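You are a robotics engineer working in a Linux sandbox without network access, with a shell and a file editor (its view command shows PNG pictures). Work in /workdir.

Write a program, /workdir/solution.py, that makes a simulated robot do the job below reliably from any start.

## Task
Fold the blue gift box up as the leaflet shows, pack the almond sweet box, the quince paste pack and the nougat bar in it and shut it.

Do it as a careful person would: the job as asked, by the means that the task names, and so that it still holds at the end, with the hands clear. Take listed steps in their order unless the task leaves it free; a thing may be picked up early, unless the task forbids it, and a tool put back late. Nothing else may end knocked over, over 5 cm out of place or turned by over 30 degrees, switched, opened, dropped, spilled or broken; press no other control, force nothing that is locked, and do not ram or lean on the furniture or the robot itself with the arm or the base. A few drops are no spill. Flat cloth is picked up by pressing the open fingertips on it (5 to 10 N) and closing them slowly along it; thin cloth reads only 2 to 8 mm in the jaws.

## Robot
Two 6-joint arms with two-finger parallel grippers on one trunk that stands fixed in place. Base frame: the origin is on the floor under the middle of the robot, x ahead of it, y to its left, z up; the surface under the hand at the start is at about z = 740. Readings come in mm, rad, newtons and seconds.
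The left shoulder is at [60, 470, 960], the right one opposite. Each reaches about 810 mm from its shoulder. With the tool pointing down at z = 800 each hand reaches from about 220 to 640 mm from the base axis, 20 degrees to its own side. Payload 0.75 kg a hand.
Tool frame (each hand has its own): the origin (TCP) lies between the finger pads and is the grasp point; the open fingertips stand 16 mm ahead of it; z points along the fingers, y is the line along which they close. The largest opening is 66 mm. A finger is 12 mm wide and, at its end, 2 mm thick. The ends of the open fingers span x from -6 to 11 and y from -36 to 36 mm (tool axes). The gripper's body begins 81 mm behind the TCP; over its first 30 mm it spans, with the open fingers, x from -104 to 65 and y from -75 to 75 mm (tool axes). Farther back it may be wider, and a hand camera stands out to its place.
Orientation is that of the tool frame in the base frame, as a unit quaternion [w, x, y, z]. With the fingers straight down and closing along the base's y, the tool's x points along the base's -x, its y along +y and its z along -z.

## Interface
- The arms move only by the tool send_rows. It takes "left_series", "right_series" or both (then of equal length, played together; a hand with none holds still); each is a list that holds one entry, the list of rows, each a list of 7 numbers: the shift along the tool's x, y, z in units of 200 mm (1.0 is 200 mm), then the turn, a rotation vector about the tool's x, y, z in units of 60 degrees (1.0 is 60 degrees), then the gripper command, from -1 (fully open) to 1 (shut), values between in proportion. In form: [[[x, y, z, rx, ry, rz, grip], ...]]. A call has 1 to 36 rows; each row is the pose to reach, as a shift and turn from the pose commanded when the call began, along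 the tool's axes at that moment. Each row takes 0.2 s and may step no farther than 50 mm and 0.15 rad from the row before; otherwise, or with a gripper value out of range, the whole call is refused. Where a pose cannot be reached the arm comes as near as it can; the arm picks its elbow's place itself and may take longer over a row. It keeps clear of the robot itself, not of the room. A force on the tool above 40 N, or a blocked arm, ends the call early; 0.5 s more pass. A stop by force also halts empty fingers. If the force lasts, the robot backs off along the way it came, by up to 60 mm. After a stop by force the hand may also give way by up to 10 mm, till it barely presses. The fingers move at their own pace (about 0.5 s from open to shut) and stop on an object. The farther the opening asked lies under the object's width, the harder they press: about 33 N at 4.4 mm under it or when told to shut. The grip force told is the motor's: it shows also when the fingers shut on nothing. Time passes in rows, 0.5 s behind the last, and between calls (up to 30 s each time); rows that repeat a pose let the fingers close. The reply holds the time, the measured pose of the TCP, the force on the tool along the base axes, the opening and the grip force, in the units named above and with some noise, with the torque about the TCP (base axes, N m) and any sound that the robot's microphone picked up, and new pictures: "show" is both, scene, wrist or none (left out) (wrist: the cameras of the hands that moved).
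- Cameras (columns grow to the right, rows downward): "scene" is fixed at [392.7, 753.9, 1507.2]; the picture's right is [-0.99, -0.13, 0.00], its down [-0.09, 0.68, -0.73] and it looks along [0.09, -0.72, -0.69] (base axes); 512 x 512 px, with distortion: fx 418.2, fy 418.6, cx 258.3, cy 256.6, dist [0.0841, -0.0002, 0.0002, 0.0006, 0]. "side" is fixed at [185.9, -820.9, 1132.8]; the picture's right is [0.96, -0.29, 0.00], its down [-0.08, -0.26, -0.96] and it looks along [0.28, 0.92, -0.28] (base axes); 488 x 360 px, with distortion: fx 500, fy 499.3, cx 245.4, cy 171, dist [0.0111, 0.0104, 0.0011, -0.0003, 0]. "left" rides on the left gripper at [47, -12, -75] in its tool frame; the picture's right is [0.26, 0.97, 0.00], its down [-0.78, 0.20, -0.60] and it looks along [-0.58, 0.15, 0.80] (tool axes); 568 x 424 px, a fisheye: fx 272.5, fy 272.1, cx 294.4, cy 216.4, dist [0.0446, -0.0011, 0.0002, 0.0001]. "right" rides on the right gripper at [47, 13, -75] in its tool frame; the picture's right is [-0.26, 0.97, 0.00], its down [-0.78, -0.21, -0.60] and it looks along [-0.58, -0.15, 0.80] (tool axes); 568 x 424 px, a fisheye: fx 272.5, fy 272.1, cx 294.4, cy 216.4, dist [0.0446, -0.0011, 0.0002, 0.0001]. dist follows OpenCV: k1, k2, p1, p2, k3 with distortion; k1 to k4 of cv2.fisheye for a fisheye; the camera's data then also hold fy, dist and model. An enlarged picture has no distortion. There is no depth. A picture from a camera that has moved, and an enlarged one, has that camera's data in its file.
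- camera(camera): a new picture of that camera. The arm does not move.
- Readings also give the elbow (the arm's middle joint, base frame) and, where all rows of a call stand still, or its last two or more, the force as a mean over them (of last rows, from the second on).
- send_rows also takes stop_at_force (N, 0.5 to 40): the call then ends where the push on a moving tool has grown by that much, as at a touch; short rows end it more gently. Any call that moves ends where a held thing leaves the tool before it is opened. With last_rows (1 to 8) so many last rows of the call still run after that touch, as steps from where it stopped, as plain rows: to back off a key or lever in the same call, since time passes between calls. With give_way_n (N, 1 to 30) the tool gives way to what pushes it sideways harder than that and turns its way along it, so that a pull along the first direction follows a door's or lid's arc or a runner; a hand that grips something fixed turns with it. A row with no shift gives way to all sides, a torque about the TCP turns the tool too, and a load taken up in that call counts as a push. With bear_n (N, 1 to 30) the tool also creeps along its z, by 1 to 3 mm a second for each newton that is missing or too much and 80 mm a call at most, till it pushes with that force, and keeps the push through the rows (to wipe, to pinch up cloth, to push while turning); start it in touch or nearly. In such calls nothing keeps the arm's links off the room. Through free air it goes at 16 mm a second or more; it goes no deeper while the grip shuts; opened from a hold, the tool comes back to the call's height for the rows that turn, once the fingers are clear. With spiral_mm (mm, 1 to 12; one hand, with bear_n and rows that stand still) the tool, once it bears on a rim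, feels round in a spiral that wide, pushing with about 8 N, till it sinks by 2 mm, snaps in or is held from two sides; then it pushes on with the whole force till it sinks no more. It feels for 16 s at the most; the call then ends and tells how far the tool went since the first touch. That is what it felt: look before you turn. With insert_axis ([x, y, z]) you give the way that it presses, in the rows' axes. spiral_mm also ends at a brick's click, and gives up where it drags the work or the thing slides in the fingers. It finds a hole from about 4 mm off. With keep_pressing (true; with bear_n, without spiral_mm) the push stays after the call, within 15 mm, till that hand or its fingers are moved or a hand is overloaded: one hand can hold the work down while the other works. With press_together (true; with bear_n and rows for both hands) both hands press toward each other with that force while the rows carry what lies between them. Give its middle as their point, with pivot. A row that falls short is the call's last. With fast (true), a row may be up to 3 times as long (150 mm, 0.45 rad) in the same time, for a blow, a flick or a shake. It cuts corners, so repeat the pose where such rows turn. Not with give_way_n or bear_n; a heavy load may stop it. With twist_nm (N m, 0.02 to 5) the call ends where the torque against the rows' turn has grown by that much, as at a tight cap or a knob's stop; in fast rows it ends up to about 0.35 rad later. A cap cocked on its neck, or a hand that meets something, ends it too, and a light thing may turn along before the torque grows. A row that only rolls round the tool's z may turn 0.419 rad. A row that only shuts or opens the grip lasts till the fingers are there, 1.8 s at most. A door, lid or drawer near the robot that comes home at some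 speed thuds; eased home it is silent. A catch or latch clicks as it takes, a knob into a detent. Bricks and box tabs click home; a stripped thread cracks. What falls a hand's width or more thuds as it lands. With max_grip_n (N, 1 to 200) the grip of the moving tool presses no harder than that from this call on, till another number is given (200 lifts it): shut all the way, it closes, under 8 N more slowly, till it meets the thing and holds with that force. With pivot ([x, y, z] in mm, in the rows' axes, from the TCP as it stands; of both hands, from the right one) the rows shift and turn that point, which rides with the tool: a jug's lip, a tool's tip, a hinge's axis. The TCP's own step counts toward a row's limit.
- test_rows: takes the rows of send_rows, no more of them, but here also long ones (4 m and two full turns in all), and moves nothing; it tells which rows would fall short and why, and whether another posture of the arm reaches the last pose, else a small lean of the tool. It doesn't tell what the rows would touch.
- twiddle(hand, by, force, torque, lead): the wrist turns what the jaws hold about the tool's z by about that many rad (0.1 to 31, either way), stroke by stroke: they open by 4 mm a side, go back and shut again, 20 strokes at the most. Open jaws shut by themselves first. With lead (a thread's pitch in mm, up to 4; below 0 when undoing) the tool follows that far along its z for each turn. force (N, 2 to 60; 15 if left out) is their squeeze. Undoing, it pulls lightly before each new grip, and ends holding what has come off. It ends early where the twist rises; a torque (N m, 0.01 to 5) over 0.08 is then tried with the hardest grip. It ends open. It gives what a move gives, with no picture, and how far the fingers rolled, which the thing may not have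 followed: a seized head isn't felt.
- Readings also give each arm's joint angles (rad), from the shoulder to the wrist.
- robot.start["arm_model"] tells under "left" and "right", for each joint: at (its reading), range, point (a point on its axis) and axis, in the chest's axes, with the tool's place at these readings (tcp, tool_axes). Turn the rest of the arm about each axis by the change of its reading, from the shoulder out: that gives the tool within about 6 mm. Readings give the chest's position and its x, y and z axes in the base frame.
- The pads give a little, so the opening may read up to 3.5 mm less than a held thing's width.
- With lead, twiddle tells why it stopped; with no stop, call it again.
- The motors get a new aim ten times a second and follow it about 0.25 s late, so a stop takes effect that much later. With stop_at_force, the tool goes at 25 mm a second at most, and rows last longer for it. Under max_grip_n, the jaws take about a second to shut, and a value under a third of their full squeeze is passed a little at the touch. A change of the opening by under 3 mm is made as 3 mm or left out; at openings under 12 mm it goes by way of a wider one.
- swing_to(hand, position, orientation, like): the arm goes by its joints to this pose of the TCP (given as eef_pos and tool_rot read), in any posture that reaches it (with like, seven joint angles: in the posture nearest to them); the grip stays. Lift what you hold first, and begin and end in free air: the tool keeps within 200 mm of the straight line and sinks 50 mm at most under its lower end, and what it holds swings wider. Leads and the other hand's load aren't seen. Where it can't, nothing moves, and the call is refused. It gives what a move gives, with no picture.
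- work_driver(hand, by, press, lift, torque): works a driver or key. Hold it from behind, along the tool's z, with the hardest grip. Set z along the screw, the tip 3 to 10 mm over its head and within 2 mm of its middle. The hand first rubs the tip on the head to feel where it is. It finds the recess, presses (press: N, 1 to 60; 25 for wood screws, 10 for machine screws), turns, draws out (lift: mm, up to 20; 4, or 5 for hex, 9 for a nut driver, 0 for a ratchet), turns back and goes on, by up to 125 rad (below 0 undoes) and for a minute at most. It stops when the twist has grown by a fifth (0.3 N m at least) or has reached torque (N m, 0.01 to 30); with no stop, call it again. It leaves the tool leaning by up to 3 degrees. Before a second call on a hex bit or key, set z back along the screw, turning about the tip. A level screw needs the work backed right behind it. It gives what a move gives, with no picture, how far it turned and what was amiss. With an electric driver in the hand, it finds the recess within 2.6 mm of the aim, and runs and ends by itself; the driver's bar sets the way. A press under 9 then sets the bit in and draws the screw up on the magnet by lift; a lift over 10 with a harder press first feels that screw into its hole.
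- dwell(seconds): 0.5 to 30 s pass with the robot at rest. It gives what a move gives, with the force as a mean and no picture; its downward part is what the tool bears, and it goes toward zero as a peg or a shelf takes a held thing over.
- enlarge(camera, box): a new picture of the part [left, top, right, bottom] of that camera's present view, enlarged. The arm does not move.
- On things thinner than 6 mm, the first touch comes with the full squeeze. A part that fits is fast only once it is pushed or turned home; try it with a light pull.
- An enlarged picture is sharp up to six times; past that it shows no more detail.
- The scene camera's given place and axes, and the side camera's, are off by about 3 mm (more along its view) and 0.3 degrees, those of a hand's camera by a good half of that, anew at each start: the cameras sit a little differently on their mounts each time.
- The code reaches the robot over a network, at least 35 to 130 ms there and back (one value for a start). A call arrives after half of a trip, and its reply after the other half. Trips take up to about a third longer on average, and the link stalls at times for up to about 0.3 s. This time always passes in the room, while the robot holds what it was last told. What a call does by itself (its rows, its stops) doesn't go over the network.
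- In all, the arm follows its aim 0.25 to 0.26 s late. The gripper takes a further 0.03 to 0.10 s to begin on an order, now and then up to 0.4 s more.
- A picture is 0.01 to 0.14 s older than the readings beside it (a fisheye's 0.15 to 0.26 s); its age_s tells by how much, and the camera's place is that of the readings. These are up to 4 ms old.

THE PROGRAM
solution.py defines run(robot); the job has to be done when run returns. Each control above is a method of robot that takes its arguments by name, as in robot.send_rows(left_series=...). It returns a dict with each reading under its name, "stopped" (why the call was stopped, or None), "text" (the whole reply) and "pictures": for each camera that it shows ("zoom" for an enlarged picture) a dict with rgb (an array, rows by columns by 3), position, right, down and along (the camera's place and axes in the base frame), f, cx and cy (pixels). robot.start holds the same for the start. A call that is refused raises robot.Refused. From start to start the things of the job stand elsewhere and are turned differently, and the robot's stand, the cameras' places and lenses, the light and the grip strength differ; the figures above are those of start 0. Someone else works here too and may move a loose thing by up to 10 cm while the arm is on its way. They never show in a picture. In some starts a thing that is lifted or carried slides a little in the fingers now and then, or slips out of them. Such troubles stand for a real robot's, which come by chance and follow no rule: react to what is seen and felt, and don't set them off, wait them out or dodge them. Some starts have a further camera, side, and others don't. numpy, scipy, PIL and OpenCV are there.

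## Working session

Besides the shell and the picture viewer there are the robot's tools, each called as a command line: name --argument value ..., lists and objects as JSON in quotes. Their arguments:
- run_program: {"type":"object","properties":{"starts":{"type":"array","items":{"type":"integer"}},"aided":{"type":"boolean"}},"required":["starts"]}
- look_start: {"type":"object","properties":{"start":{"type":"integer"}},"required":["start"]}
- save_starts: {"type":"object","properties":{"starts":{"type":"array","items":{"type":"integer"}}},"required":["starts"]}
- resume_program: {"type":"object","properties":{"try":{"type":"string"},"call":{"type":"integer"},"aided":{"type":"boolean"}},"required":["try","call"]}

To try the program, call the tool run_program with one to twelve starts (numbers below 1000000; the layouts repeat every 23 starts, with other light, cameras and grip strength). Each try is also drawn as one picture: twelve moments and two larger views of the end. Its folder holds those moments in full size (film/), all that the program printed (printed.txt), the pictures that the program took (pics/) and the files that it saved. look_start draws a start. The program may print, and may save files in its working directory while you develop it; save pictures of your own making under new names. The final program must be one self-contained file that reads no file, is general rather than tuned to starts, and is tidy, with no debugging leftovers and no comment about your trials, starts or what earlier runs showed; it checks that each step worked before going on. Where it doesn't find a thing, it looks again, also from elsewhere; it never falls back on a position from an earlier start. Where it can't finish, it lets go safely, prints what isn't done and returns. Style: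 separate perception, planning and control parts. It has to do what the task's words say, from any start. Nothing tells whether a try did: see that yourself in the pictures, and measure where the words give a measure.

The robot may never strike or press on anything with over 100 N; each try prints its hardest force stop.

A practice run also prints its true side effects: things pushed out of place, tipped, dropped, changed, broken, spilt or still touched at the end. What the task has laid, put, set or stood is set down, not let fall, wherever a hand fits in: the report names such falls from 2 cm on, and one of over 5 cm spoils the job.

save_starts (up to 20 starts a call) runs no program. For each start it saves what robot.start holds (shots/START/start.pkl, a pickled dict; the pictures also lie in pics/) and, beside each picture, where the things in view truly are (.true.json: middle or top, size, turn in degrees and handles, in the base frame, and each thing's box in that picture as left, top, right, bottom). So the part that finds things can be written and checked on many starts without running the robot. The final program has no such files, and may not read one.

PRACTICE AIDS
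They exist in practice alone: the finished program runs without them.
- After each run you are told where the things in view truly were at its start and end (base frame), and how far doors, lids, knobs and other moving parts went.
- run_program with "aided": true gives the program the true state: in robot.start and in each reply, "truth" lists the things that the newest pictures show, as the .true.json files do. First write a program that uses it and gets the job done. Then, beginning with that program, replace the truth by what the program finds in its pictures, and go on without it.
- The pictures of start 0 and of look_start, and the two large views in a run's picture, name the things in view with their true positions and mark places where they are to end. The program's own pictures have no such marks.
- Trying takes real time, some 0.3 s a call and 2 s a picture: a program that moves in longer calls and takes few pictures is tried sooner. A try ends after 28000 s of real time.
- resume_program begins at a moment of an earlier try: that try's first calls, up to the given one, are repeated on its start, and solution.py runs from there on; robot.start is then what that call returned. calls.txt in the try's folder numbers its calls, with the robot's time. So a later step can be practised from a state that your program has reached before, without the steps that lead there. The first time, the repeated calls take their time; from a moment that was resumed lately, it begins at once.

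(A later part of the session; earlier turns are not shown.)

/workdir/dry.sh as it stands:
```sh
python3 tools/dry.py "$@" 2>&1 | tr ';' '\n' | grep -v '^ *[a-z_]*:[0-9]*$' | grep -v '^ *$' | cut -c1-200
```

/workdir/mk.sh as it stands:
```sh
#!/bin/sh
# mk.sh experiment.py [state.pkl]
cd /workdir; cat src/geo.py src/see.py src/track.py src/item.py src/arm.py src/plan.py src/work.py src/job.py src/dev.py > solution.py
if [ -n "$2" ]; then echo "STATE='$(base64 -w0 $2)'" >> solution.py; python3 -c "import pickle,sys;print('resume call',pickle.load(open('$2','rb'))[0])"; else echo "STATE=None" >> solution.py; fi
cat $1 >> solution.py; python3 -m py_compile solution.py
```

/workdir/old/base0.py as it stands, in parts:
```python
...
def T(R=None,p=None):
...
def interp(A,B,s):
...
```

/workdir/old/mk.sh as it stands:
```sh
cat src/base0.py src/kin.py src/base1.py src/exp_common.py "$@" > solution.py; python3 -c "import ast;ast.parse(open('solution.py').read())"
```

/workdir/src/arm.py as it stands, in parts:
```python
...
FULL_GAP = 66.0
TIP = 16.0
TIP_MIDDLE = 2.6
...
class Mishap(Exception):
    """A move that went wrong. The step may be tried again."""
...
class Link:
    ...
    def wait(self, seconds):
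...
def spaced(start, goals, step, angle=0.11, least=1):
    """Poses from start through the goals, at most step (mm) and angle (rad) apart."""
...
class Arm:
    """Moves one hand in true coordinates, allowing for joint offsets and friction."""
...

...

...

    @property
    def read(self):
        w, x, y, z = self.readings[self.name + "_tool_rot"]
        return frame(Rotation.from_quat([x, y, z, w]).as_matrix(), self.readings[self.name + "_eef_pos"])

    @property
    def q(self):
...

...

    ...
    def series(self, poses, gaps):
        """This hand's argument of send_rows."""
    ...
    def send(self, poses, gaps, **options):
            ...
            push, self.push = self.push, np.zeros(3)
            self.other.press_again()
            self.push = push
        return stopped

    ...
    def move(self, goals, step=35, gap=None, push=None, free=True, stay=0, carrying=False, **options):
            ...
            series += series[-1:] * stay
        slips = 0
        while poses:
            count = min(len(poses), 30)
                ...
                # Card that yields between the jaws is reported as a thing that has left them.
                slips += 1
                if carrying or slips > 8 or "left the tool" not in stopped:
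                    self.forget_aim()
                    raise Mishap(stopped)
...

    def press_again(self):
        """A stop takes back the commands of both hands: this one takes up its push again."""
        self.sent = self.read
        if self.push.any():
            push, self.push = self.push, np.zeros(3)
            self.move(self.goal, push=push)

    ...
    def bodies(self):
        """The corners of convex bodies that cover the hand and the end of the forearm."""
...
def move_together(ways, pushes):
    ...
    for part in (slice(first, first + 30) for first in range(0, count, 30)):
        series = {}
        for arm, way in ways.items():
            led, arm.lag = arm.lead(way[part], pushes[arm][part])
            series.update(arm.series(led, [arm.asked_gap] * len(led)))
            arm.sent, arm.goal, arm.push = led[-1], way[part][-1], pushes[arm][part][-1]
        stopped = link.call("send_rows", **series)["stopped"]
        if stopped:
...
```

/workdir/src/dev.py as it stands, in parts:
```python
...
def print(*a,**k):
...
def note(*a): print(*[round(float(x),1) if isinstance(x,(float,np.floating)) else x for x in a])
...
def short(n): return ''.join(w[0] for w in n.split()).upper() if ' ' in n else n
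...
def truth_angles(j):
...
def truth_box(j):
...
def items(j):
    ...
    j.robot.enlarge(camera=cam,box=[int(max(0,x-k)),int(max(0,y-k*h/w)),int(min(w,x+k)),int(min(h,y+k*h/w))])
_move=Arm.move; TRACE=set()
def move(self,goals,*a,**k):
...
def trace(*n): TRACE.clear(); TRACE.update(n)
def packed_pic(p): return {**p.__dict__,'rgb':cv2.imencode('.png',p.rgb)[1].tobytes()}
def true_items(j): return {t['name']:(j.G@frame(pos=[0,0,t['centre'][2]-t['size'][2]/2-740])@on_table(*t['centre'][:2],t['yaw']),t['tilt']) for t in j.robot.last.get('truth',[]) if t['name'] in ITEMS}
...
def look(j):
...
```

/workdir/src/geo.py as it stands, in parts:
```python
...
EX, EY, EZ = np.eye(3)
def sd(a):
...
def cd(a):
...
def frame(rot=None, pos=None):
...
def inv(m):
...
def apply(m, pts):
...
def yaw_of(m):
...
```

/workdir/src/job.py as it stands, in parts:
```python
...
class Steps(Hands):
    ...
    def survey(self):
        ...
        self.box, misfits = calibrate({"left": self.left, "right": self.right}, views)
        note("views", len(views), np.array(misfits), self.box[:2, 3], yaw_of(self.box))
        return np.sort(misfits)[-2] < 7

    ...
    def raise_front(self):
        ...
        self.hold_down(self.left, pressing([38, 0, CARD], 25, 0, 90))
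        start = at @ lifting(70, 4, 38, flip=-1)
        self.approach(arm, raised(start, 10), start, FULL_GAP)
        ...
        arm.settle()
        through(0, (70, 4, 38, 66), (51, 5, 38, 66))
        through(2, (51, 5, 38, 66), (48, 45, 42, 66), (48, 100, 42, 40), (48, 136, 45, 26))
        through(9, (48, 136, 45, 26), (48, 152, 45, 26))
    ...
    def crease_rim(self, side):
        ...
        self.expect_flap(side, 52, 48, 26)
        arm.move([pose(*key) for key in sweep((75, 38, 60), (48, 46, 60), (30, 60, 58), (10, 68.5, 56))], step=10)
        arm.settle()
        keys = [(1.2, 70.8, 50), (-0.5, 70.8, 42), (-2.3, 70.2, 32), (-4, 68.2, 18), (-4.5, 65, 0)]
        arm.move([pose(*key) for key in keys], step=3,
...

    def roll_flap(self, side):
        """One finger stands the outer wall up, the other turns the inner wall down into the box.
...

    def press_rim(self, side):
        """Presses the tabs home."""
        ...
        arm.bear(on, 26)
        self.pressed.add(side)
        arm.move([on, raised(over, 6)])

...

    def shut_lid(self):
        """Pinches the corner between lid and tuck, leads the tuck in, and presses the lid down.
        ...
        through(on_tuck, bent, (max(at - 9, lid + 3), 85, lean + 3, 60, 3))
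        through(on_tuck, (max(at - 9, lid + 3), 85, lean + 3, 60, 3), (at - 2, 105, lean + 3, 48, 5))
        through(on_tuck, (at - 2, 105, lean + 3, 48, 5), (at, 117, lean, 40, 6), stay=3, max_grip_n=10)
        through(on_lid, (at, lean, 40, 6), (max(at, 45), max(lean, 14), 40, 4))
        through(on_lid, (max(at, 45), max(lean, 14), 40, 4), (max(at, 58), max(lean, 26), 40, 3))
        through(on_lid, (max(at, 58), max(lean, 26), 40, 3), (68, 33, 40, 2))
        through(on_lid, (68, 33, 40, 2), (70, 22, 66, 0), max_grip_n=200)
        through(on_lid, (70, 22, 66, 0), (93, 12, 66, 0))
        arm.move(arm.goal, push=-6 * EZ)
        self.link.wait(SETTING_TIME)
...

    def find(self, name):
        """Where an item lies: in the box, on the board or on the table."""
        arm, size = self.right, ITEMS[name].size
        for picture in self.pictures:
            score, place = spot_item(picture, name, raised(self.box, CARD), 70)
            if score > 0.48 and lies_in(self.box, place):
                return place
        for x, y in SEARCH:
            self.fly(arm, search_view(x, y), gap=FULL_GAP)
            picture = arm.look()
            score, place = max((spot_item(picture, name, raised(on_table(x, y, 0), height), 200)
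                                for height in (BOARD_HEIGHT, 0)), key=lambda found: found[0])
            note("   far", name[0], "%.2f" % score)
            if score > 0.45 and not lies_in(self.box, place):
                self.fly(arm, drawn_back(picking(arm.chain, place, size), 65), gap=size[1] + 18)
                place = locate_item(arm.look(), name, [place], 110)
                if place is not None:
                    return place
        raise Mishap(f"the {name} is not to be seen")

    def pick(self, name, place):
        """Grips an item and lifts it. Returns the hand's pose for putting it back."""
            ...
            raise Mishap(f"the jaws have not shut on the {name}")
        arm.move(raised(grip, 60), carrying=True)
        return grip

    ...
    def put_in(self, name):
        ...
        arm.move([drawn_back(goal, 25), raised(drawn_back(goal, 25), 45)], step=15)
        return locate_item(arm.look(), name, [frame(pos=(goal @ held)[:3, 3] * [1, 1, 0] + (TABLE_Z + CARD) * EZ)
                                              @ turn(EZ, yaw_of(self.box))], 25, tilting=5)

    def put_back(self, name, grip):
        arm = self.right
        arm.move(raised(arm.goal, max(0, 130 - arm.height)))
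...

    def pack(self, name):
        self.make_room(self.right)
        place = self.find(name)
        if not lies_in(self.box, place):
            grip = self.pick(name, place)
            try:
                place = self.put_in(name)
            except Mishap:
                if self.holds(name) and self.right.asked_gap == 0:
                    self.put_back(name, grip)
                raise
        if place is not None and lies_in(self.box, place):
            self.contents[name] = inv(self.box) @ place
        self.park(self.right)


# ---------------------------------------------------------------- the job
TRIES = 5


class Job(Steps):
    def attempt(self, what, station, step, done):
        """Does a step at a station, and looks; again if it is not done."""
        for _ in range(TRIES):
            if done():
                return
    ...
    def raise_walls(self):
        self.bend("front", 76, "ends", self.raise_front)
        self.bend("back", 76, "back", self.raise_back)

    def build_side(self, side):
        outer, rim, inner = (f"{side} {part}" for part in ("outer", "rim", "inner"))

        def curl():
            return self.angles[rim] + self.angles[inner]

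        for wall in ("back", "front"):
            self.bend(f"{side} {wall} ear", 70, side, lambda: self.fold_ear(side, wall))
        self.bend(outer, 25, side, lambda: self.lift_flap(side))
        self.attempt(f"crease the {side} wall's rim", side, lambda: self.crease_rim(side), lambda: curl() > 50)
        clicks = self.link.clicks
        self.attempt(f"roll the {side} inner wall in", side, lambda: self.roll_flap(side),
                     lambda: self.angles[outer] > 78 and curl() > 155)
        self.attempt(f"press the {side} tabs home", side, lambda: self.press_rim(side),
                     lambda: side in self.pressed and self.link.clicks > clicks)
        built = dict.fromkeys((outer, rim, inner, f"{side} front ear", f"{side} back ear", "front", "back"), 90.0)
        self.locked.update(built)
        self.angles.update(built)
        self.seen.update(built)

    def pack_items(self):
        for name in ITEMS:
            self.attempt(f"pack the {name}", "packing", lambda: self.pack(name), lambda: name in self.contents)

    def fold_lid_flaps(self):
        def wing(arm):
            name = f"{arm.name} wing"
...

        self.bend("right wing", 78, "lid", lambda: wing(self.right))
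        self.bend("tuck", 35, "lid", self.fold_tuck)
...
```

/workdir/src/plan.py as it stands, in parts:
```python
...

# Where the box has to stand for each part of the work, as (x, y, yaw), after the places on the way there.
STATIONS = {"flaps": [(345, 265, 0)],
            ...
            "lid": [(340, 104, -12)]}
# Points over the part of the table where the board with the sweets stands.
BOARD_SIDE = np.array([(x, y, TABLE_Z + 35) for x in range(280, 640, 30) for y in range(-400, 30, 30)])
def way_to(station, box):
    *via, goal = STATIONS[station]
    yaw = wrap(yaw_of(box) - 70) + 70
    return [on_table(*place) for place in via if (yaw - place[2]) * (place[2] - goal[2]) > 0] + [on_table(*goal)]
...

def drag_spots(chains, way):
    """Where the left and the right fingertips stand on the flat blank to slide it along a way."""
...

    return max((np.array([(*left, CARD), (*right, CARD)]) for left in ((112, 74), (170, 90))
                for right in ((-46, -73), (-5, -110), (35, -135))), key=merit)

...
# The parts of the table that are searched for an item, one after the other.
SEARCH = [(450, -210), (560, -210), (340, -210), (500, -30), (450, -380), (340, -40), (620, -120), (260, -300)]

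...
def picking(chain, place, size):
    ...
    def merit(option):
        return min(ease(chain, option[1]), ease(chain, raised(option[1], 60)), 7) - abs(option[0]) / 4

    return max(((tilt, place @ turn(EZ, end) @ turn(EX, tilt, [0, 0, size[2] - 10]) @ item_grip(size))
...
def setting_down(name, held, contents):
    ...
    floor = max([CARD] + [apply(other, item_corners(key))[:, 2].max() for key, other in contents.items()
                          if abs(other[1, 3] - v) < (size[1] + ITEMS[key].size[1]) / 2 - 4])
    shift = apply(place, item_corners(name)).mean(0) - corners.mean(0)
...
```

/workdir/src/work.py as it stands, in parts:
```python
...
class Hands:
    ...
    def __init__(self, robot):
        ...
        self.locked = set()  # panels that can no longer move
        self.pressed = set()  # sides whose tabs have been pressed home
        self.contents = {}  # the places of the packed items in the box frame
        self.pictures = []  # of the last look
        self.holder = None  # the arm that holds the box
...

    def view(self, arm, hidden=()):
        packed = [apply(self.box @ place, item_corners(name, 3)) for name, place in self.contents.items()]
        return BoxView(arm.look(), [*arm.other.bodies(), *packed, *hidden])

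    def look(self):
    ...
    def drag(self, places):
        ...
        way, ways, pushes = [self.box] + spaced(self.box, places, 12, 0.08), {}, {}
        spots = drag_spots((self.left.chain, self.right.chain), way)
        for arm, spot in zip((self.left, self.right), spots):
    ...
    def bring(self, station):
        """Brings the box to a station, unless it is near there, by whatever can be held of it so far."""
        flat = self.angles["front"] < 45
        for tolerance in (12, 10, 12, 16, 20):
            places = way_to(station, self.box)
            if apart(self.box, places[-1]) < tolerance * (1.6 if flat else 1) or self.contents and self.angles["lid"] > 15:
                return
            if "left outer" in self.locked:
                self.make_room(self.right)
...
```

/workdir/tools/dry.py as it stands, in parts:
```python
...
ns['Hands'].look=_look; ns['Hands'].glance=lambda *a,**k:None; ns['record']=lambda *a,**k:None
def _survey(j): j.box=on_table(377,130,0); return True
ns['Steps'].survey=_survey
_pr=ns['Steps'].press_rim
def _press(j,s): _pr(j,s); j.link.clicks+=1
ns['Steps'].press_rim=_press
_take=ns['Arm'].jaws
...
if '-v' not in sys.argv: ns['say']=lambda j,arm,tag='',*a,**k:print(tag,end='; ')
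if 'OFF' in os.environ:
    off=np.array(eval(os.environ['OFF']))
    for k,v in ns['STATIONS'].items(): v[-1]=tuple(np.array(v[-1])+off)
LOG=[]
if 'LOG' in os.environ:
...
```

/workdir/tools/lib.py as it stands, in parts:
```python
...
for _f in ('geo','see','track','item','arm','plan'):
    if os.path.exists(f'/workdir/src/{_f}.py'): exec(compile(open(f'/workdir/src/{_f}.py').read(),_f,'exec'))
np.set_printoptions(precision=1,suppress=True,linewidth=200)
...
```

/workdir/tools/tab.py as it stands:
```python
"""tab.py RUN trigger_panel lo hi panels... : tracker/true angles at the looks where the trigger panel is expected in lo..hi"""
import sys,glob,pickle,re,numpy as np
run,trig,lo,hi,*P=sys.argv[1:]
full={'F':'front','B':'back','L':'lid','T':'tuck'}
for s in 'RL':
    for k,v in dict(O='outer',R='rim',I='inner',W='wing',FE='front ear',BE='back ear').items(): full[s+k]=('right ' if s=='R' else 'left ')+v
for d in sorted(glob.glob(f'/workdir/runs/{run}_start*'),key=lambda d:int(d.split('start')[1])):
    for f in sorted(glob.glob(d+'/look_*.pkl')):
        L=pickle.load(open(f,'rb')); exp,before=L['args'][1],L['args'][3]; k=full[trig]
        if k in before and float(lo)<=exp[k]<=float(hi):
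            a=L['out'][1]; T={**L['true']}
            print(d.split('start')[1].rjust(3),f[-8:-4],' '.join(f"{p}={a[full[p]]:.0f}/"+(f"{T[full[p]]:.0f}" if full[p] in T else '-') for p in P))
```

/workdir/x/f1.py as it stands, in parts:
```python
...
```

```bash
cd /workdir; cp -r src old/src_071; python3 - <<'E'
import re
def sub(f,a,b,n=1):
    s=open(f).read(); assert s.count(a)>=1,(f,a); assert n==0 or s.count(a)==n,(f,a,s.count(a)); open(f,'w').write(s.replace(a,b))
# ---- arm
f='src/arm.py'
sub(f,'''            self.other.press_again()
''','''            self.other.press_again(0.85 if self.other.overloaded(stopped) else 1)
''')
sub(f,'''        slips = 0
''','''        stops = 0
''')
sub(f,'''                slips += 1
                if carrying or slips > 8 or "left the tool" not in stopped:
''','''                stops += 1
                if carrying or stops > 8 or not ("left the tool" in stopped or self.other.overloaded(stopped)):
''')
sub(f,'''    def press_again(self):
        """A stop takes back the commands of both hands: this one takes up its push again."""
        self.sent = self.read
        if self.push.any():
            push, self.push = self.push, np.zeros(3)
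''','''    def overloaded(self, stopped):
        """Whether a stop is due to this hand's push."""
        return self.push.any() and f"({self.name} hand): the force" in stopped

    def press_again(self, share):
        """A stop takes back the commands of both hands: this one takes up a share of its push again."""
        self.sent = self.read
        if self.push.any():
            push, self.push = share * self.push, np.zeros(3)
''')
sub(f,'''    @property
    def force(self):''','''    @property
    def squeeze(self):
        return self.readings[self.name + "_grasp_force"]

    @property
    def force(self):''')
sub(f,'''        series = {}
        for arm, way in ways.items():
            led, arm.lag = arm.lead(way[part], pushes[arm][part])
            series.update(arm.series(led, [arm.asked_gap] * len(led)))
            arm.sent, arm.goal, arm.push = led[-1], way[part][-1], pushes[arm][part][-1]
''','''        series, led = {}, {}
        for arm, way in ways.items():
            led[arm], arm.lag = arm.lead(way[part], pushes[arm][part])
        lead_in = max(len(spaced(arm.sent, led[arm][:1], 45, 0.14)) for arm in ways)
        for arm, way in ways.items():
            rows = spaced(arm.sent, led[arm][:1], 45, 0.14, lead_in) + led[arm][1:]
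            series.update(arm.series(rows, [arm.asked_gap] * len(rows)))
            arm.sent, arm.goal, arm.push = rows[-1], way[part][-1], pushes[arm][part][-1]
''')
# ---- plan
f='src/plan.py'
s=open(f).read(); a=s.index('# Where the box has to stand'); b=s.index('# Points over the part')
s=s[:a]+'''def stations_for(blank):
    """Where the box has to stand for each part of the work, as (x, y, yaw), after the places on the way there.

    Edges are pried up against the table. That is sure to reach as far to the left as the blank did,
    and to be free as far to the right.
    """
    left = box_points(blank, {})[:, 1].max()
    flaps, ends = np.clip(left - 170, 155, 255), np.clip(left - 215, 108, 172)
    return {"flaps": [(345, flaps, 0)],
            "ends": [(345, flaps, 30), (380, ends, 90)],
            "back": [(385, 105, 90)],
            "right": [(368, 218, 158)],
            "left": [(410, 225, 150), (425, 215, 90), (410, 190, 30), (400, 135, -14)],
            "packing": [(335, 110, 50)],
            "lid": [(340, 104, -12)]}


'''+s[b:]
open(f,'w').write(s)
sub(f,'''    *via, goal = STATIONS[station]
''','''    *via, goal = station
''')
sub(f,'''def drag_spots(chains, way):''','''def drag_spots(chains, way, angles):''')
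sub(f,'''    return max((np.array([(*left, CARD), (*right, CARD)]) for left in ((112, 74), (170, 90))
                for right in ((-46, -73), (-5, -110), (35, -135))), key=merit)''','''    rights = [(-46, -73), (-5, -110), (35, -135)] + [(0, -185)] * (angles["right inner"] < 5)
    return max((np.array([(*left, CARD), (*right, CARD)]) for left in ((112, 74), (170, 90)) for right in rights),
               key=merit)''')
sub(f,'''        return min(ease(chain, option[1]), ease(chain, raised(option[1], 60)), 7) - abs(option[0]) / 4
''','''        tilt, pose = option
        return min(*(ease(chain, at) for at in (pose, raised(pose, 60), drawn_back(pose, 65))), 7) - abs(tilt) / 4
''')
# ---- work
f='src/work.py'
sub(f,'''        self.pressed = set()  # sides whose tabs have been pressed home
''','''        self.stations = stations_for(self.box)
        self.lifted = set()  # items that have been in the fingers
''')
sub(f,'''drag_spots((self.left.chain, self.right.chain), way)''','''drag_spots((self.left.chain, self.right.chain), way, self.angles)''')
sub(f,'''        flat = self.angles["front"] < 45
        for tolerance in (12, 10, 12, 16, 20):
            places = way_to(station, self.box)
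            if apart(self.box, places[-1]) < tolerance * (1.6 if flat else 1) or self.contents and self.angles["lid"] > 15:
                return
''','''        flat, covered = self.angles["front"] < 45, self.contents and self.angles["lid"] > -8
        for tolerance in (12, 10, 12, 16, 20):
            places = way_to(self.stations[station], self.box)
            if covered or apart(self.box, places[-1]) < tolerance * (1.6 if flat else 1):
                return
''')
sub(f,'''    def view(self, arm, hidden=()):
        packed = [apply(self.box @ place, item_corners(name, 3)) for name, place in self.contents.items()]
        return BoxView(arm.look(), [*arm.other.bodies(), *packed, *hidden])
''','''    def packed_bodies(self):
        return [apply(self.box @ place, item_corners(name, 3)) for name, place in self.contents.items()]

    def view(self, arm, hidden=()):
        return BoxView(arm.look(), [*arm.other.bodies(), *self.packed_bodies(), *hidden])
''')
# ---- item
open('src/item.py','a').write('''

def spot_lump(picture, box, known):
    """The area (mm^2) and the place of what lies in the box, apart from the known bodies."""
    u, v = np.meshgrid(np.arange(-50, 51.0), np.arange(-74, 75.0))
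    px = picture.project(apply(box, np.stack([u, v, np.full_like(u, 18)], -1)))
    covered = finger_mask(picture)
    for corners in known:
        fill_hull(covered, picture, corners)
    rgb = picture.sample(cv2.GaussianBlur(picture.rgb, (5, 5), 1), px)
    lump = (blue_share(rgb) < 0.5) & (rgb[..., 0] > 35) & (picture.sample(covered, px) < 0.5) & picture.holds(px)
    lump = cv2.morphologyEx(lump.astype(np.uint8), cv2.MORPH_OPEN, np.ones((13, 13), np.uint8)) > 0
    return lump.sum(), frame(pos=[u[lump].mean(), v[lump].mean(), CARD] if lump.any() else None)
''')
# ---- job
f='src/job.py'
sub(f,'''        note("views"''','''        self.stations = stations_for(self.box)
        note("views"''')
sub(f,'''at @ lifting(70, 4, 38, flip=-1)''','''at @ lifting(68, 4, 30, flip=-1)''')
sub(f,'''        through(0, (70, 4, 38, 66), (51, 5, 38, 66))
        through(2, (51, 5, 38, 66), (48, 45''','''        through(0, (68, 4, 30, 66), (51, 5, 34, 66))
        through(2, (51, 5, 34, 66), (48, 45''')
sub(f,'''(48, 46, 60), (30, 60, 58), (10, 68.5, 56))''','''(48, 46, 60), (30, 61, 58), (10, 70.5, 56))''')
sub(f,'''[(1.2, 70.8, 50), (-0.5, 70.8, 42), (-2.3, 70.2, 32), (-4, 68.2, 18), (-4.5, 65, 0)]''','''[(1.2, 72.8, 50), (-0.5, 72.8, 42), (-2.3, 71.8, 32), (-4, 69.2, 18), (-4.5, 65.5, 0)]''')
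s=open(f).read(); a=s.index('    def roll_flap'); b=s.index('    def press_rim')
s=s[:a]+'''    def straddle(self, side, *keys, step=4):
        way = sweep(*keys, step=step)
        self.left.move([self.box @ astride(side, *key) for key in way], gap=way[:, 3], step=10)

    def roll_flap(self, side):
        """One finger stands the outer wall up, the other turns the inner wall down into the box."""
        self.hold_for(side)
        self.fly(self.left, self.box @ astride(side, 100, 25, 65, 66), gap=FULL_GAP)
        self.expect_flap(side, 90, 85, 95)
        self.straddle(side, (100, 25, 65, 66), (58, 37, 65, 66), (16, 43, 65, 66), (4, 50, 40, 58), (2.5, 55, 15, 54),
                      (2.5, 53, 0, 50), step=6)
        self.straddle(side, (2.5, 53, 0, 50), (2.5, 54, 0, 24), (2.5, 44, 0, 22), (2.5, 38, 0, 24), (2.5, 17, 0, 35))
        self.draw_tabs_in(side)

    def pinch_wall(self, side):
        """Takes a side wall again whose tabs have not found their slots."""
        self.hold_for(side)
        self.fly(self.left, self.box @ astride(side, 12, 78, 0, 44), gap=44)
        self.straddle(side, (12, 78, 0, 44), (12, 30, 0, 44), (2.5, 17, 0, 35), step=8)
        self.draw_tabs_in(side)

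    def draw_tabs_in(self, side):
        """The jaws close low and without pressing down, lest the tabs jam on the floor. Then they
        slide down the wall in a light pinch, which draws the tabs into their slots."""
        arm = self.left
        self.straddle(side, (2.5, 17, 0, 35), (3.5, 18, -3, 24), (4.5, 20, -5, 14))
        arm.move(self.box @ astride(side, 2.5, 20, -2, 10), gap=0, stay=5, max_grip_n=9)
        note("   pinch", arm.gap)
        if arm.gap > 3.4 * CARD:
            arm.move(arm.goal, stay=5, max_grip_n=200)
            note("   hard", arm.gap)
        arm.move([self.box @ astride(side, 2.5, z, -2, 10) for z in (17, 10)], push=[-12 * EZ, -16 * EZ], step=3, stay=1,
                 max_grip_n=9)
        note("   down", apply(inv(self.box) @ arm.pose, TIP * EZ), arm.force, arm.gap, arm.squeeze)
        arm.move([self.box @ astride(side, x, z, 0, 26) for x, z in [(10, 14)] * 3 + [(10, 78), (45, 120)]], gap=26,
                 max_grip_n=200)

'''+s[b:]
open(f,'w').write(s)
sub(f,'''        self.pressed.add(side)
''','')
sub(f,'''        through(on_tuck, (max(at - 9, lid + 3), 85, lean + 3, 60, 3), (at - 2, 105, lean + 3, 48, 5))
        through(on_tuck, (at - 2, 105, lean + 3, 48, 5), (at, 117, lean, 40, 6), stay=3, max_grip_n=10)
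        through(on_lid, (at, lean, 40, 6), (max(at, 45), max(lean, 14), 40, 4))
        through(on_lid, (max(at, 45), max(lean, 14), 40, 4), (max(at, 58), max(lean, 26), 40, 3))
        through(on_lid, (max(at, 58), max(lean, 26), 40, 3), (68, 33, 40, 2))
        through(on_lid, (68, 33, 40, 2), (70, 22, 66, 0), max_grip_n=200)
        through(on_lid, (70, 22, 66, 0), (93, 12, 66, 0))
''','''        through(on_tuck, (max(at - 9, lid + 3), 85, lean + 3, 60, 3), (at - 2, 105, lean + 3, 48, 4))
        through(on_tuck, (at - 2, 105, lean + 3, 48, 4), (at, 117, lean, 40, 4.5), stay=3, max_grip_n=10)
        through(on_lid, (at, lean, 40, 4.5), (max(at, 45), max(lean, 15), 40, 2))
        through(on_lid, (max(at, 45), max(lean, 15), 40, 2), (max(at, 58), max(lean, 27), 40, 1))
        through(on_lid, (max(at, 58), max(lean, 27), 40, 1), (72, 37, 40, 0))
        if arm.squeeze > 5.5:
            raise Mishap("the lid catches on something")
        through(on_lid, (72, 37, 40, 0), (77, 22, 46, 0), max_grip_n=200)
        through(on_lid, (77, 22, 46, 0), (78, 12, 66, 0))
        through(on_lid, (78, 12, 66, 0), (93, 12, 66, 0))
''')
s=open(f).read(); a=s.index('    def find(self'); b=s.index('    def pick(self')
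s=s[:a]+'''    def find(self, name):
        """Where an item lies, on the board or on the table."""
        arm, size = self.right, ITEMS[name].size
        for x, y in SEARCH:
            self.fly(arm, search_view(x, y), gap=FULL_GAP)
            picture = arm.look()
            score, place = max((spot_item(picture, name, raised(on_table(x, y, 0), height), 200)
                                for height in (BOARD_HEIGHT, 0)), key=lambda found: found[0])
            note("   far", name[0], "%.2f" % score)
            near = drawn_back(picking(arm.chain, place, size), 65)
            if score > 0.45 and not lies_in(self.box, place) and ease(arm.chain, near) > -20:
                self.fly(arm, near, gap=size[1] + 18)
                place = locate_item(arm.look(), name, [place], 110)
                if place is not None:
                    return place
        raise Mishap(f"the {name} is not to be seen")

'''+s[b:]
a=s.index('    def pack(self'); b=s.index('# ---------------------------------------------------------------- the job')
s=s[:a]+'''    def pack(self, name):
        self.make_room(self.right)
        grip = self.pick(name, self.find(name))
        try:
            place = self.put_in(name)
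        except Mishap:
            if self.holds(name) and self.right.asked_gap == 0:
                self.put_back(name, grip)
            raise
        if place is not None and lies_in(self.box, place):
            self.contents[name] = inv(self.box) @ place
        self.park(self.right)

    def is_packed(self, name):
        """An item whose label could not be read in the box may still show there at the last look."""
        if name in self.lifted and name not in self.contents:
            area, place = max((spot_lump(picture, self.box, self.packed_bodies()) for picture in self.pictures),
                              key=lambda found: found[0])
            note("   lump", area, place[:2, 3])
            if area > 900:
                self.contents[name] = place
        return name in self.contents


'''+s[b:]
a=s.index('    def build_side'); b=s.index('        built = dict')
s=s[:a]+'''    def build_side(self, side):
        outer, rim, inner = (f"{side} {part}" for part in ("outer", "rim", "inner"))
        clicks, history = self.link.clicks, [None]

        def curl():
            return self.angles[rim] + self.angles[inner]

        def rolled_in():
            return self.angles[outer] > 78 and curl() > 155

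        def next_step():
            if rolled_in():
                step = self.press_rim if self.link.clicks > clicks or history[-1] == self.pinch_wall else self.pinch_wall
            elif history[-1] == self.crease_rim and curl() > (66 if history.count(self.crease_rim) < 2 else 50):
                step = self.roll_flap
            else:
                step = self.crease_rim
            step(side)
            history.append(step)

        for wall in ("back", "front"):
            self.bend(f"{side} {wall} ear", 70, side, lambda: self.fold_ear(side, wall))
        self.bend(outer, 25, side, lambda: self.lift_flap(side))
        self.attempt(f"roll the {side} inner wall in till its tabs click", side, next_step,
                     lambda: history[-1] == self.press_rim and self.link.clicks > clicks, 3 * TRIES)
'''+s[b:]
open(f,'w').write(s)
sub(f,'''        arm.move(raised(grip, 60), carrying=True)
''','''        self.lifted.add(name)
        arm.move(raised(grip, 60), carrying=True)
''')
sub(f,'''step, done):
        """Does a step at a station, and looks; again if it is not done."""
        for _ in range(TRIES):''','''step, done, tries=TRIES):
        """Does a step at a station, and looks; again if it is not done."""
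        for _ in range(tries):''')
sub(f,'''lambda: name in self.contents)''','''lambda: self.is_packed(name))''')
sub(f,'''("front", 76,''','''("front", 85,'''); sub(f,'''("back", 76,''','''("back", 84,''')
sub(f,'''wing", 78,''','''wing", 87,''',2)
# ---- dev: trace of all moves to trace.txt
f='src/dev.py'
s=open(f).read(); a=s.index('_move=Arm.move; TRACE'); b=s.index('def packed_pic')
s=s[:a]+'''import sys
_move=Arm.move; TRACE=set(); TSEEN={}
def move(self,goals,*a,**k):
    try: return _move(self,goals,*a,**k)
    finally:
        f=sys._getframe(1)
        while f.f_code.co_name in('through','straddle','bear','approach','lift_off'): f=f.f_back
        if f.f_code.co_name not in('fly','settle','press_again') and os.getcwd()!='/tmp/dry':
            j=JOB; B,tilt=truth_box(j); A=truth_angles(j); d=inv(j.box)@j.G@B if B is not None else np.eye(4); ch={k:v for k,v in A.items() if abs(v-TSEEN.get(k,0))>1.5}; TSEEN.update(ch)
            with open('trace.txt','a') as o: builtins.print(f'#{j.robot.n} {f.f_code.co_name}:{f.f_lineno-f.f_code.co_firstlineno}',self.name[0],apply(inv(j.box)@self.pose,[TIP_MIDDLE,0,TIP]).round(0).astype(int),'e',(j.box[:3,:3].T@(self.pose-self.goal)[:3,3]).round(0).astype(int),'F',(j.box[:3,:3].T@self.force).round(0).astype(int),'g%.0f/%.1f'%(self.gap,self.squeeze),'dB',np.r_[d[:2,3],yaw_of(d)].round(0).astype(int),'t%.0f'%tilt if tilt else '',' '.join(f'{short(k)}={v:.0f}' for k,v in sorted(ch.items())),file=o)
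Arm.move=move
def trace(*n): pass
'''+s[b:]
open(f,'w').write(s)
f='tools/dry.py'
sub(f,'''def _survey(j): j.box=on_table(377,130,0); return True''','''def _survey(j):
    j.box=on_table(*eval(os.environ.get('AT','377,130,0'))); j.stations=ns['stations_for'](j.box)
    if 'OFF' in os.environ:
        for k,v in j.stations.items(): v[-1]=tuple(np.array(v[-1])+eval(os.environ['OFF']))
    return True''')
sub(f,'''if 'OFF' in os.environ:
    off=np.array(eval(os.environ['OFF']))
    for k,v in ns['STATIONS'].items(): v[-1]=tuple(np.array(v[-1])+off)
''','''if 'UPTO' in os.environ: ns['experiment']=lambda j:ns['stages'](j,int(os.environ['UPTO']))
''')
sub(f,'''_pr=ns['Steps'].press_rim
def _press(j,s): _pr(j,s); j.link.clicks+=1''','''_pr=ns['Steps'].press_rim
def _press(j,s): _pr(j,s); j.link.clicks+=1
ns['spot_lump']=lambda *a:(0,None)''')
E
sh mk.sh x/f1.py; BOARD=-60 sh dry.sh | tail -40
```

```text
   down [-11.2 -83.2  12.1] [0 0 0] 2 0
== 3 t=481
   DRY ['fold_ear:8', '<lambda>:0'] left cam/LI 4 | left hous/LW 1
   DRY ['fold_ear:11', '<lambda>:0'] left rail/LW 8
   DRY ['fold_ear:14', '<lambda>:0'] left rail/LW 6
   DRY ['crease_rim:16', 'next_step:7'] left hous/other rail 21
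   DRY ['straddle:2', 'roll_flap:5'] left rail/other cam 14 | left rail/other f+ 17 | left rail/other f- 23
   DRY ['straddle:2', 'roll_flap:7'] left rail/other cam 19 | left rail/other f+ 15 | left rail/other f- 21
   DRY ['straddle:2', 'draw_tabs_in:4'] left rail/other f+ 17 | left rail/other f- 23
   pinch 2
   DRY ['draw_tabs_in:10', 'roll_flap:8'] left rail/other f+ 21
   down [11.3 81.5  9.9] [0 0 0] 2 0
   DRY ['pinch_wall:3', 'next_step:7'] left rail/other cam 21
   DRY ['straddle:2', 'pinch_wall:4'] left rail/other f+ 15 | left rail/other f- 24
   DRY ['straddle:2', 'draw_tabs_in:4'] left rail/other f+ 18 | left rail/other f- 22
   pinch 2
   DRY ['draw_tabs_in:10', 'pinch_wall:5'] left rail/other f+ 21
   down [11.5 81.4 10. ] [0 0 0] 2 0
== 4 t=699
   DRY ['slide:4', 'bring:9'] right hous/RW 8
   far a 0.90
   DRY ['pick:4', 'pack:2'] right f+/board 6 | right f-/board 5
   DRY ['pick:9', 'pack:2'] right f+/board 0 | right f-/board 0
   DRY ['jaws:2', 'pick:11'] right f+/board 0 | right f-/board 0
   far q 0.90
   DRY ['pick:9', 'pack:2'] right f+/board 0 | right f-/board 0
   DRY ['settle:3', 'pick:10'] right f+/board 0 | right f-/board 0
   DRY ['settle:3', 'pick:10'] right f+/board 0 | right f-/board 0
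   DRY ['jaws:2', 'pick:11'] right f+/board 0 | right f-/board 0
   DRY ['put_in:15', 'pack:4'] right rail/front 7
   DRY ['settle:3', 'put_in:16'] right rail/front 6
   far n 0.90
   DRY ['pick:9', 'pack:2'] right f+/board 0 | right f-/board 0
   DRY ['jaws:2', 'pick:11'] right f+/board 0 | right f-/board 0
== 5 t=843
   DRY ['start_wing:6', 'wing:4'] left cam/other cam 18
== 6 t=1017
   DRY ['through:2', 'shut_lid:25'] left rail/plat 23
== 7 t=1061
time 1063.8000000000814
```

```bash
cd /workdir; (for at in "333,51,24" "430,238,13" "385,37,64"; do echo "AT $at"; AT=$at UPTO=3 BOARD=-200 sh dry.sh | grep DRY; done) > /tmp/o1 2>&1 &
(for at in "328,274,20" "387,148,-36"; do echo "AT $at"; AT=$at UPTO=3 BOARD=-30 sh dry.sh | grep DRY; done; echo OFF; OFF="8,12,3" AT=328,274,20 UPTO=3 BOARD=-30 sh dry.sh | grep DRY ) > /tmp/o2 2>&1; wait; cat /tmp/o1 /tmp/o2
```

```text
AT 333,51,24
   DRY ['pry:15', '<lambda>:0'] left rail/table -3
   DRY ['pry:15', '<lambda>:0'] left rail/table 10
   DRY ['pry:15', '<lambda>:0'] left rail/table -8
   DRY ['pry:15', '<lambda>:0'] left rail/table 11
   DRY ['pry:15', '<lambda>:0'] left rail/table -6
   DRY ['pry:15', '<lambda>:0'] left rail/table 11
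   DRY ['pry:15', '<lambda>:0'] left rail/table -3
   DRY ['pry:15', '<lambda>:0'] left rail/table 9
   DRY ['through:2', 'raise_front:17'] right f+/other rail 23
   DRY ['through:3', 'raise_back:22'] left rail/tuck 5 | left cam/tuck 6
   DRY ['through:3', 'raise_back:24'] left rail/tuck 1 | left cam/tuck 4
AT 430,238,13
   DRY ['pry:15', '<lambda>:0'] left rail/table -3
   DRY ['pry:15', '<lambda>:0'] left rail/table 7
   DRY ['pry:15', '<lambda>:0'] left rail/table -6
   DRY ['pry:15', '<lambda>:0'] left rail/table 8
   DRY ['move_together:12', 'drag:13'] left wrist/other hous 23 | right hous/other hous 16
   DRY ['pry:15', '<lambda>:0'] left rail/table -6
   DRY ['pry:15', '<lambda>:0'] left rail/table 9
   DRY ['pry:15', '<lambda>:0'] left rail/table -3
   DRY ['pry:15', '<lambda>:0'] left rail/table 8
   DRY ['through:2', 'raise_front:17'] right f+/other rail 21
   DRY ['through:3', 'raise_back:22'] left rail/tuck 5 | left cam/tuck 6
   DRY ['through:3', 'raise_back:24'] left rail/tuck 1 | left cam/tuck 4
AT 385,37,64
   DRY ['pry:15', '<lambda>:0'] left rail/table -3
   DRY ['pry:15', '<lambda>:0'] left rail/table 9
   DRY ['pry:15', '<lambda>:0'] left rail/table -7
   DRY ['pry:15', '<lambda>:0'] left rail/table 12
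   DRY ['pry:15', '<lambda>:0'] left rail/table -6
   DRY ['pry:15', '<lambda>:0'] left rail/table 11
   DRY ['pry:15', '<lambda>:0'] left rail/table -3
   DRY ['pry:15', '<lambda>:0'] left rail/table 9
   DRY ['through:2', 'raise_front:17'] right f+/other rail 24
   DRY ['through:3', 'raise_back:22'] left rail/tuck 5 | left cam/tuck 6
   DRY ['through:3', 'raise_back:24'] left rail/tuck 1 | left cam/tuck 4
AT 328,274,20
   DRY ['pry:15', '<lambda>:0'] left rail/table -3
   DRY ['pry:15', '<lambda>:0'] left rail/table 7
   DRY ['pry:15', '<lambda>:0'] left rail/table -6
   DRY ['pry:15', '<lambda>:0'] left rail/table 8
   DRY ['move_together:12', 'drag:13'] left wrist/other hous 23 | right hous/other hous 16
   DRY ['pry:15', '<lambda>:0'] left rail/table -6
   DRY ['pry:15', '<lambda>:0'] left rail/table 9
   DRY ['pry:15', '<lambda>:0'] left rail/table -3
   DRY ['pry:15', '<lambda>:0'] left rail/table 8
   DRY ['through:2', 'raise_front:17'] right f+/other rail 21
   DRY ['through:3', 'raise_back:22'] left rail/tuck 5 | left cam/tuck 6
   DRY ['through:3', 'raise_back:24'] left rail/tuck 1 | left cam/tuck 4
AT 387,148,-36
   DRY ['pry:15', '<lambda>:0'] left rail/table -3
   DRY ['pry:15', '<lambda>:0'] left rail/table 9
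   DRY ['pry:8', '<lambda>:0'] left f-/board 0
   DRY ['settle:3', 'pry:10'] left f-/board 0
   DRY ['settle:3', 'pry:10'] left f-/board 0
   DRY ['bear:3', 'pry:11'] left f-/board 0
   DRY ['bear:5', 'pry:11'] left f-/board 0
   DRY ['pry:12', '<lambda>:0'] left f-/board 8
   DRY ['pry:15', '<lambda>:0'] left rail/table -7
   DRY ['pry:15', '<lambda>:0'] left rail/table 11
   DRY ['pry:16', '<lambda>:0'] left f-/board 0
   DRY ['lift_off:1', 'pry:17'] left f-/board 7
   DRY ['move_together:12', 'drag:13'] left hous/other hous 17 | right hous/other hous 3
   DRY ['pry:15', '<lambda>:0'] left rail/table -6
   DRY ['pry:15', '<lambda>:0'] left rail/table 10
   DRY ['pry:15', '<lambda>:0'] left rail/table -3
   DRY ['pry:15', '<lambda>:0'] left rail/table 9
   DRY ['raise_front:10', 'attempt:7'] right f-/board 0
   DRY ['raise_front:10', 'attempt:7'] right f-/board 2
   DRY ['settle:3', 'raise_front:12'] right f-/board 7
   DRY ['settle:3', 'raise_front:12'] right f-/board 0
   DRY ['through:2', 'raise_front:13'] right f-/board 5
   DRY ['through:2', 'raise_front:17'] right f+/other rail 23
   DRY ['through:3', 'raise_back:22'] left rail/tuck 5 | left cam/tuck 6
   DRY ['through:3', 'raise_back:24'] left rail/tuck 1 | left cam/tuck 4
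OFF
   DRY ['pry:15', '<lambda>:0'] left rail/table -3
   DRY ['pry:15', '<lambda>:0'] left rail/table 7
   DRY ['pry:15', '<lambda>:0'] left rail/table -6
   DRY ['pry:15', '<lambda>:0'] left rail/table 8
   DRY ['move_together:12', 'drag:13'] left wrist/other hous 25 | right hous/other hous 20 | right cam/RI 5 | right UNREACH q[60 70 40  0 20  0] 0
   DRY ['move_together:12', 'drag:16'] right UNREACH q[60 70 40  0 20  0] 0
   DRY ['pry:15', '<lambda>:0'] left rail/table -6
   DRY ['pry:15', '<lambda>:0'] left rail/table 9
   DRY ['pry:15', '<lambda>:0'] left rail/table -3
   DRY ['pry:15', '<lambda>:0'] left rail/table 8
   DRY ['through:2', 'raise_front:15'] right UNREACH q[60 70 40 40 40 30] 0
   DRY ['through:2', 'raise_front:17'] right f+/other rail 20
   DRY ['through:3', 'raise_back:22'] left rail/tuck 5 | left cam/tuck 6
   DRY ['through:3', 'raise_back:24'] left rail/tuck 1 | left cam/tuck 4
```

```bash
cd /workdir; cat > /tmp/a.py <<'E'
exec(open('/workdir/tools/rl.py').read().split("if __name__")[0])
for xy in SEARCH: print(xy,round(ease(CH['right'],search_view(*xy))),end='; ')
print()
for s in (0,1,3,5,8,11):
    fs=sorted(glob.glob(f'runs/071_start{s}/look_*.pkl')); prev=None; out=''
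    for f in fs:
        d=pickle.load(open(f,'rb'))
        if abs(yaw_of(d['out'][0])-50)>8 or d['args'][1]['left outer']<80 or d['args'][1]['right wing']>20: continue
        d=load(f); B=d['out'][0]; ins=[(k,P) for k,(P,t) in d['items'].items() if lies_in(B,P)]
        kn=[apply(P,item_corners(k,3)) for k,P in ins]
        r=[spot_lump(p,B,kn[:-1]) for p in d['pictures']]; a,pl=max(r,key=lambda x:x[0])
        out+=f" | {[int(x[0]) for x in r]} {pl[:2,3]} true {(inv(B)@ins[-1][1])[:2,3] if ins else ''} rest {max(spot_lump(p,B,kn)[0] for p in d['pictures'])}"
    print(s,out)
E
python3 /tmp/a.py
```

```text
(450, -210) 51; (560, -210) 34; (340, -210) 21; (500, -30) 38; (450, -380) 55; (340, -40) 21; (620, -120) -90; (260, -300) -19; 
0  | [0, 0] [0. 0.] true  rest 0 | [3930, 4060] [  0.6 -37.5] true [  2.7 -34.6] rest 0 | [3119, 3163] [ 3.  39.3] true [ 4.4 41.1] rest 0 | [2296, 1572] [2.3 4.9] true [-0.3  2.7] rest 0
1  | [0, 0] [0. 0.] true  rest 0 | [3862, 3860] [  4.9 -40.4] true [  5.1 -38.3] rest 0 | [3899, 3917] [  2.8 -41.4] true [  5.1 -38.4] rest 0 | [3187, 3178] [ 3.6 39.6] true [ 2.1 41. ] rest 0 | [2997, 2233] [3.6 2. ] true [4.5 2.8] rest 0
3  | [0, 0] [0. 0.] true  rest 0 | [4257, 4377] [ -0.2 -39.4] true [  0.6 -38.9] rest 0
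5  | [0, 0] [0. 0.] true  rest 0 | [4079, 4215] [  3.4 -40.9] true [  6.  -38.3] rest 0 | [3203, 3284] [-0.4 40.8] true [ 2.  43.7] rest 0 | [3056, 2347] [1.6 4.1] true [2.1 3.9] rest 0
8  | [0, 0] [0. 0.] true  rest 0 | [3998, 4101, 4076, 4009] [ -0.6 -39. ] true [  1.4 -37.7] rest 0 | [4018, 4179] [ -0.6 -39.1] true [  1.2 -37.8] rest 0 | [3162, 3144] [ 2.8 40.6] true [ 1.9 41.2] rest 0 | [2926, 2331] [2.6 2.1] true [2.4 2.2] rest 0
11  | [0, 0] [0. 0.] true  rest 0 | [4005, 4091] [  2.1 -42.3] true [  3.7 -39.3] rest 0 | [3182, 3260] [ 1.1 40.6] true [ 1.  43.3] rest 0 | [2866, 2057] [2.9 2.3] true [3.4 1.3] rest 0
```

```bash
cd /workdir; cat > /tmp/a.py <<'E'
exec(open('/workdir/tools/h.py').read())
for xy in [(580,-110),(590,-130),(300,-330),(320,-340),(560,-350)]: print(xy,round(ease(CH['right'],search_view(*xy))),end='; ')
print()
chains=(CH['left'],CH['right'])
def dragging(chain, spot, roll=0):
    x, y, _ = chain.points[0] - spot
    azimuth = np.degrees(np.arctan2(y, x))
    return pressing(spot, np.interp(np.hypot(x, y), [330, 480, 730], [0, 8, 46]), azimuth, azimuth+roll)
def ev(way,spots,rolls):
    poses=[[dragging(c,s,r) for c,s,r in zip(chains,apply(place,spots),rolls)] for place in way[::3]+way[-1:]]
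    return min(ease(chains[0],p[0]) for p in poses),min(ease(chains[1],p[1]) for p in poses),min(room(*p) for p in poses)
for left in (300,351,400,470):
    fl,en=np.clip(left - 170, 155, 255), np.clip(left - 215, 108, 172)
    B=on_table(345,fl,0); way=[B]+spaced(B,[on_table(345,fl,30),on_table(380,en,90)],12,.08)
    for rolls in ((0,0),(30,0),(60,0)):
        R=[(l,r,np.round(ev(way,np.array([(*l,3),(*r,3)]),rolls))) for l in((112,74),(170,90)) for r in[(-46, -73), (-5, -110), (35, -135)]]
        R.sort(key=lambda t:-min(t[2][0],t[2][1],t[2][2]/4)); print(left,rolls,R[:2])
E
python3 /tmp/a.py
```

```text
(580, -110) -90; (590, -130) -90; (300, -330) 1; (320, -340) 11; (560, -350) 47; 
300 (0, 0) [((170, 90), (-46, -73), array([15., 10., 94.])), ((112, 74), (-46, -73), array([19., 10., 36.]))]
300 (30, 0) [((112, 74), (-46, -73), array([19., 10., 61.])), ((170, 90), (-46, -73), array([ 15.,  10., 125.]))]
300 (60, 0) [((112, 74), (-46, -73), array([19., 10., 68.])), ((170, 90), (-46, -73), array([ 15.,  10., 125.]))]
351 (0, 0) [((112, 74), (-46, -73), array([18.,  9., 42.])), ((170, 90), (-46, -73), array([ 13.,   9., 100.]))]
351 (30, 0) [((112, 74), (-46, -73), array([18.,  9., 69.])), ((170, 90), (-46, -73), array([ 13.,   9., 136.]))]
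351 (60, 0) [((112, 74), (-46, -73), array([18.,  9., 71.])), ((170, 90), (-46, -73), array([ 13.,   9., 131.]))]
400 (0, 0) [((112, 74), (-46, -73), array([16.,  4., 48.])), ((170, 90), (-46, -73), array([ 11.,   4., 113.]))]
400 (30, 0) [((112, 74), (-46, -73), array([16.,  4., 84.])), ((170, 90), (-46, -73), array([ 11.,   4., 139.]))]
400 (60, 0) [((112, 74), (-46, -73), array([16.,  4., 78.])), ((170, 90), (-46, -73), array([ 11.,   4., 139.]))]
470 (0, 0) [((112, 74), (-46, -73), array([16.,  4., 48.])), ((170, 90), (-46, -73), array([ 11.,   4., 113.]))]
470 (30, 0) [((112, 74), (-46, -73), array([16.,  4., 84.])), ((170, 90), (-46, -73), array([ 11.,   4., 139.]))]
470 (60, 0) [((112, 74), (-46, -73), array([15.,  4., 78.])), ((170, 90), (-46, -73), array([ 11.,   4., 139.]))]
```

```bash
cd /workdir; cat > tools/ed.py <<'E'
def sub(f,a,b,n=1):
    f='/workdir/src/'+f+'.py' if '/' not in f else f
    s=open(f).read(); assert s.count(a)>=1,(f,a); assert n==0 or s.count(a)==n,(f,a,s.count(a)); open(f,'w').write(s.replace(a,b))
def cut(f,a,b,new):
    f='/workdir/src/'+f+'.py' if '/' not in f else f
    s=open(f).read(); i=s.index(a); k=s.index(b,i) if b else len(s); open(f,'w').write(s[:i]+new+s[k:])
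E
python3 - <<'E'
exec(open('/workdir/tools/ed.py').read())
sub('plan','108, 172','108, 166')
sub('plan','(620, -120), (260, -300)','(560, -350), (320, -340)')
sub('plan','''                          if abs(other[1, 3] - v) <''','''                          if key != name and abs(other[1, 3] - v) <''')
sub('work','''        self.lifted = set()  # items that have been in the fingers
''','')
sub('work','''        self.contents = {}  # the places of the packed items in the box frame
''','''        self.contents = {}  # the places, in the box frame, of the items that are packed or on their way
''')
sub('job','''        self.lifted.add(name)
''','''        self.contents[name] = frame(pos=[0, PACKED[name][0], CARD])
''')
cut('job','''        return locate_item(arm.look(), name, [frame(pos=(goal @ held)''','''
    def put_back''','')
cut('job','''            place = self.put_in(name)''','# ---------------------------------------------------------------- the job','''            self.put_in(name)
        except Mishap:
            if self.holds(name) and self.right.asked_gap == 0:
                self.put_back(name, grip)
            raise
        self.park(self.right)

    def is_packed(self, name):
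        """Whether the last look showed a lifted item in the box."""
        if self.contents.pop(name, None) is not None:
            area, place = max((spot_lump(picture, self.box, self.packed_bodies()) for picture in self.pictures),
                              key=lambda found: found[0])
            note("   lump", area, place[:2, 3])
            if area > 900:
                self.contents[name] = place
        return name in self.contents


''')
cut('job','    def shut_lid(self):','    def find(self','''    def lead_lid(self, pose, *keys, **options):
        """Keys are the arguments of pose, and the push along the lid towards its crease."""
        way = sweep(*keys, step=5)
        self.left.move([self.box @ pose(*key[:-1]) for key in way], gap=way[:, -2], step=10,
                       push=[key[-1] * self.box[:3, :3] @ [sd(key[0]), 0, -cd(key[0])] for key in way], **options)

    def lead_tuck_in(self):
        """Pinches the corner between lid and tuck, and turns it down till the tuck is in the box.

        The tuck is bent while the lid is still upright: later, the push on it would slide the box.
        """
        arm, lid, tuck = self.left, self.angles["lid"], self.angles["tuck"]
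        start, at = (lid - 4, tuck - 14, np.interp(lid, [-34, -18, 10, 55], [12, -10, -14, 0]), 60, 0), max(lid + 8, 14)
        bent, lean = (max(lid + 14, -14) if lid < 0 else lid + 2, max(68, tuck), -10, 60, 2), at - 31
        pose = self.box @ on_tuck(*start[:-1])
        self.approach(arm, raised(pose, 30), pose, 60)
        self.angles.update(lid=90, tuck=90)
        self.lead_lid(on_tuck, start, bent, (max(at - 9, lid + 3), 85, lean + 3, 60, 3), (at - 2, 105, lean + 3, 48, 4))
        self.lead_lid(on_tuck, (at - 2, 105, lean + 3, 48, 4), (at, 117, lean, 40, 4.5), stay=3, max_grip_n=10)
        self.lead_lid(on_lid, (at, lean, 40, 4.5), (max(at, 45), max(lean, 15), 40, 2), (max(at, 58), max(lean, 27), 40, 1))
        self.lead_lid(on_lid, (max(at, 58), max(lean, 27), 40, 1), (72, 37, 40, 0))
        if arm.squeeze > 5.5:
            raise Mishap("the lid catches on something")
        self.lead_lid(on_lid, (72, 37, 40, 0), (77, 22, 46, 0), max_grip_n=200)
        self.lead_lid(on_lid, (77, 22, 46, 0), (78, 12, 66, 0))

    def shut_lid(self):
        arm = self.left
        self.make_room(arm)
        if self.angles["lid"] < 68:
            self.lead_tuck_in()
        else:
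            self.fly(arm, self.box @ on_lid(60, 12, 66), gap=FULL_GAP)
            self.angles.update(lid=90, tuck=90)
        self.lead_lid(on_lid, (78, 12, 66, 0), (93, 12, 66, 0))
        arm.move(arm.goal, push=-6 * EZ)
        self.link.wait(SETTING_TIME)
        arm.move(raised(arm.goal, 50))

''')
sub('dev',"in('through','straddle',","in('through','lead_lid','straddle',")
sub('/workdir/tools/dry.py',"ns['spot_lump']=lambda *a:(0,None)","ns['Steps'].is_packed=lambda j,n:n in j.contents")
E
sh mk.sh x/f1.py; BOARD=-60 sh dry.sh | tail -8; grep -n "lies_in" src/*.py
```

```text
   DRY ['pick:9', 'pack:2'] right f+/board 0 | right f-/board 0
   DRY ['jaws:2', 'pick:11'] right f+/board 0 | right f-/board 0
== 5 t=843
   DRY ['start_wing:6', 'wing:4'] left cam/other cam 18
== 6 t=1017
   DRY ['lead_lid:3', 'lead_tuck_in:14'] left rail/plat 23
== 7 t=1059
time 1062.3000000000814
src/job.py:319:            if score > 0.45 and not lies_in(self.box, place) and ease(arm.chain, near) > -20:
src/plan.py:361:def lies_in(box, place):
```

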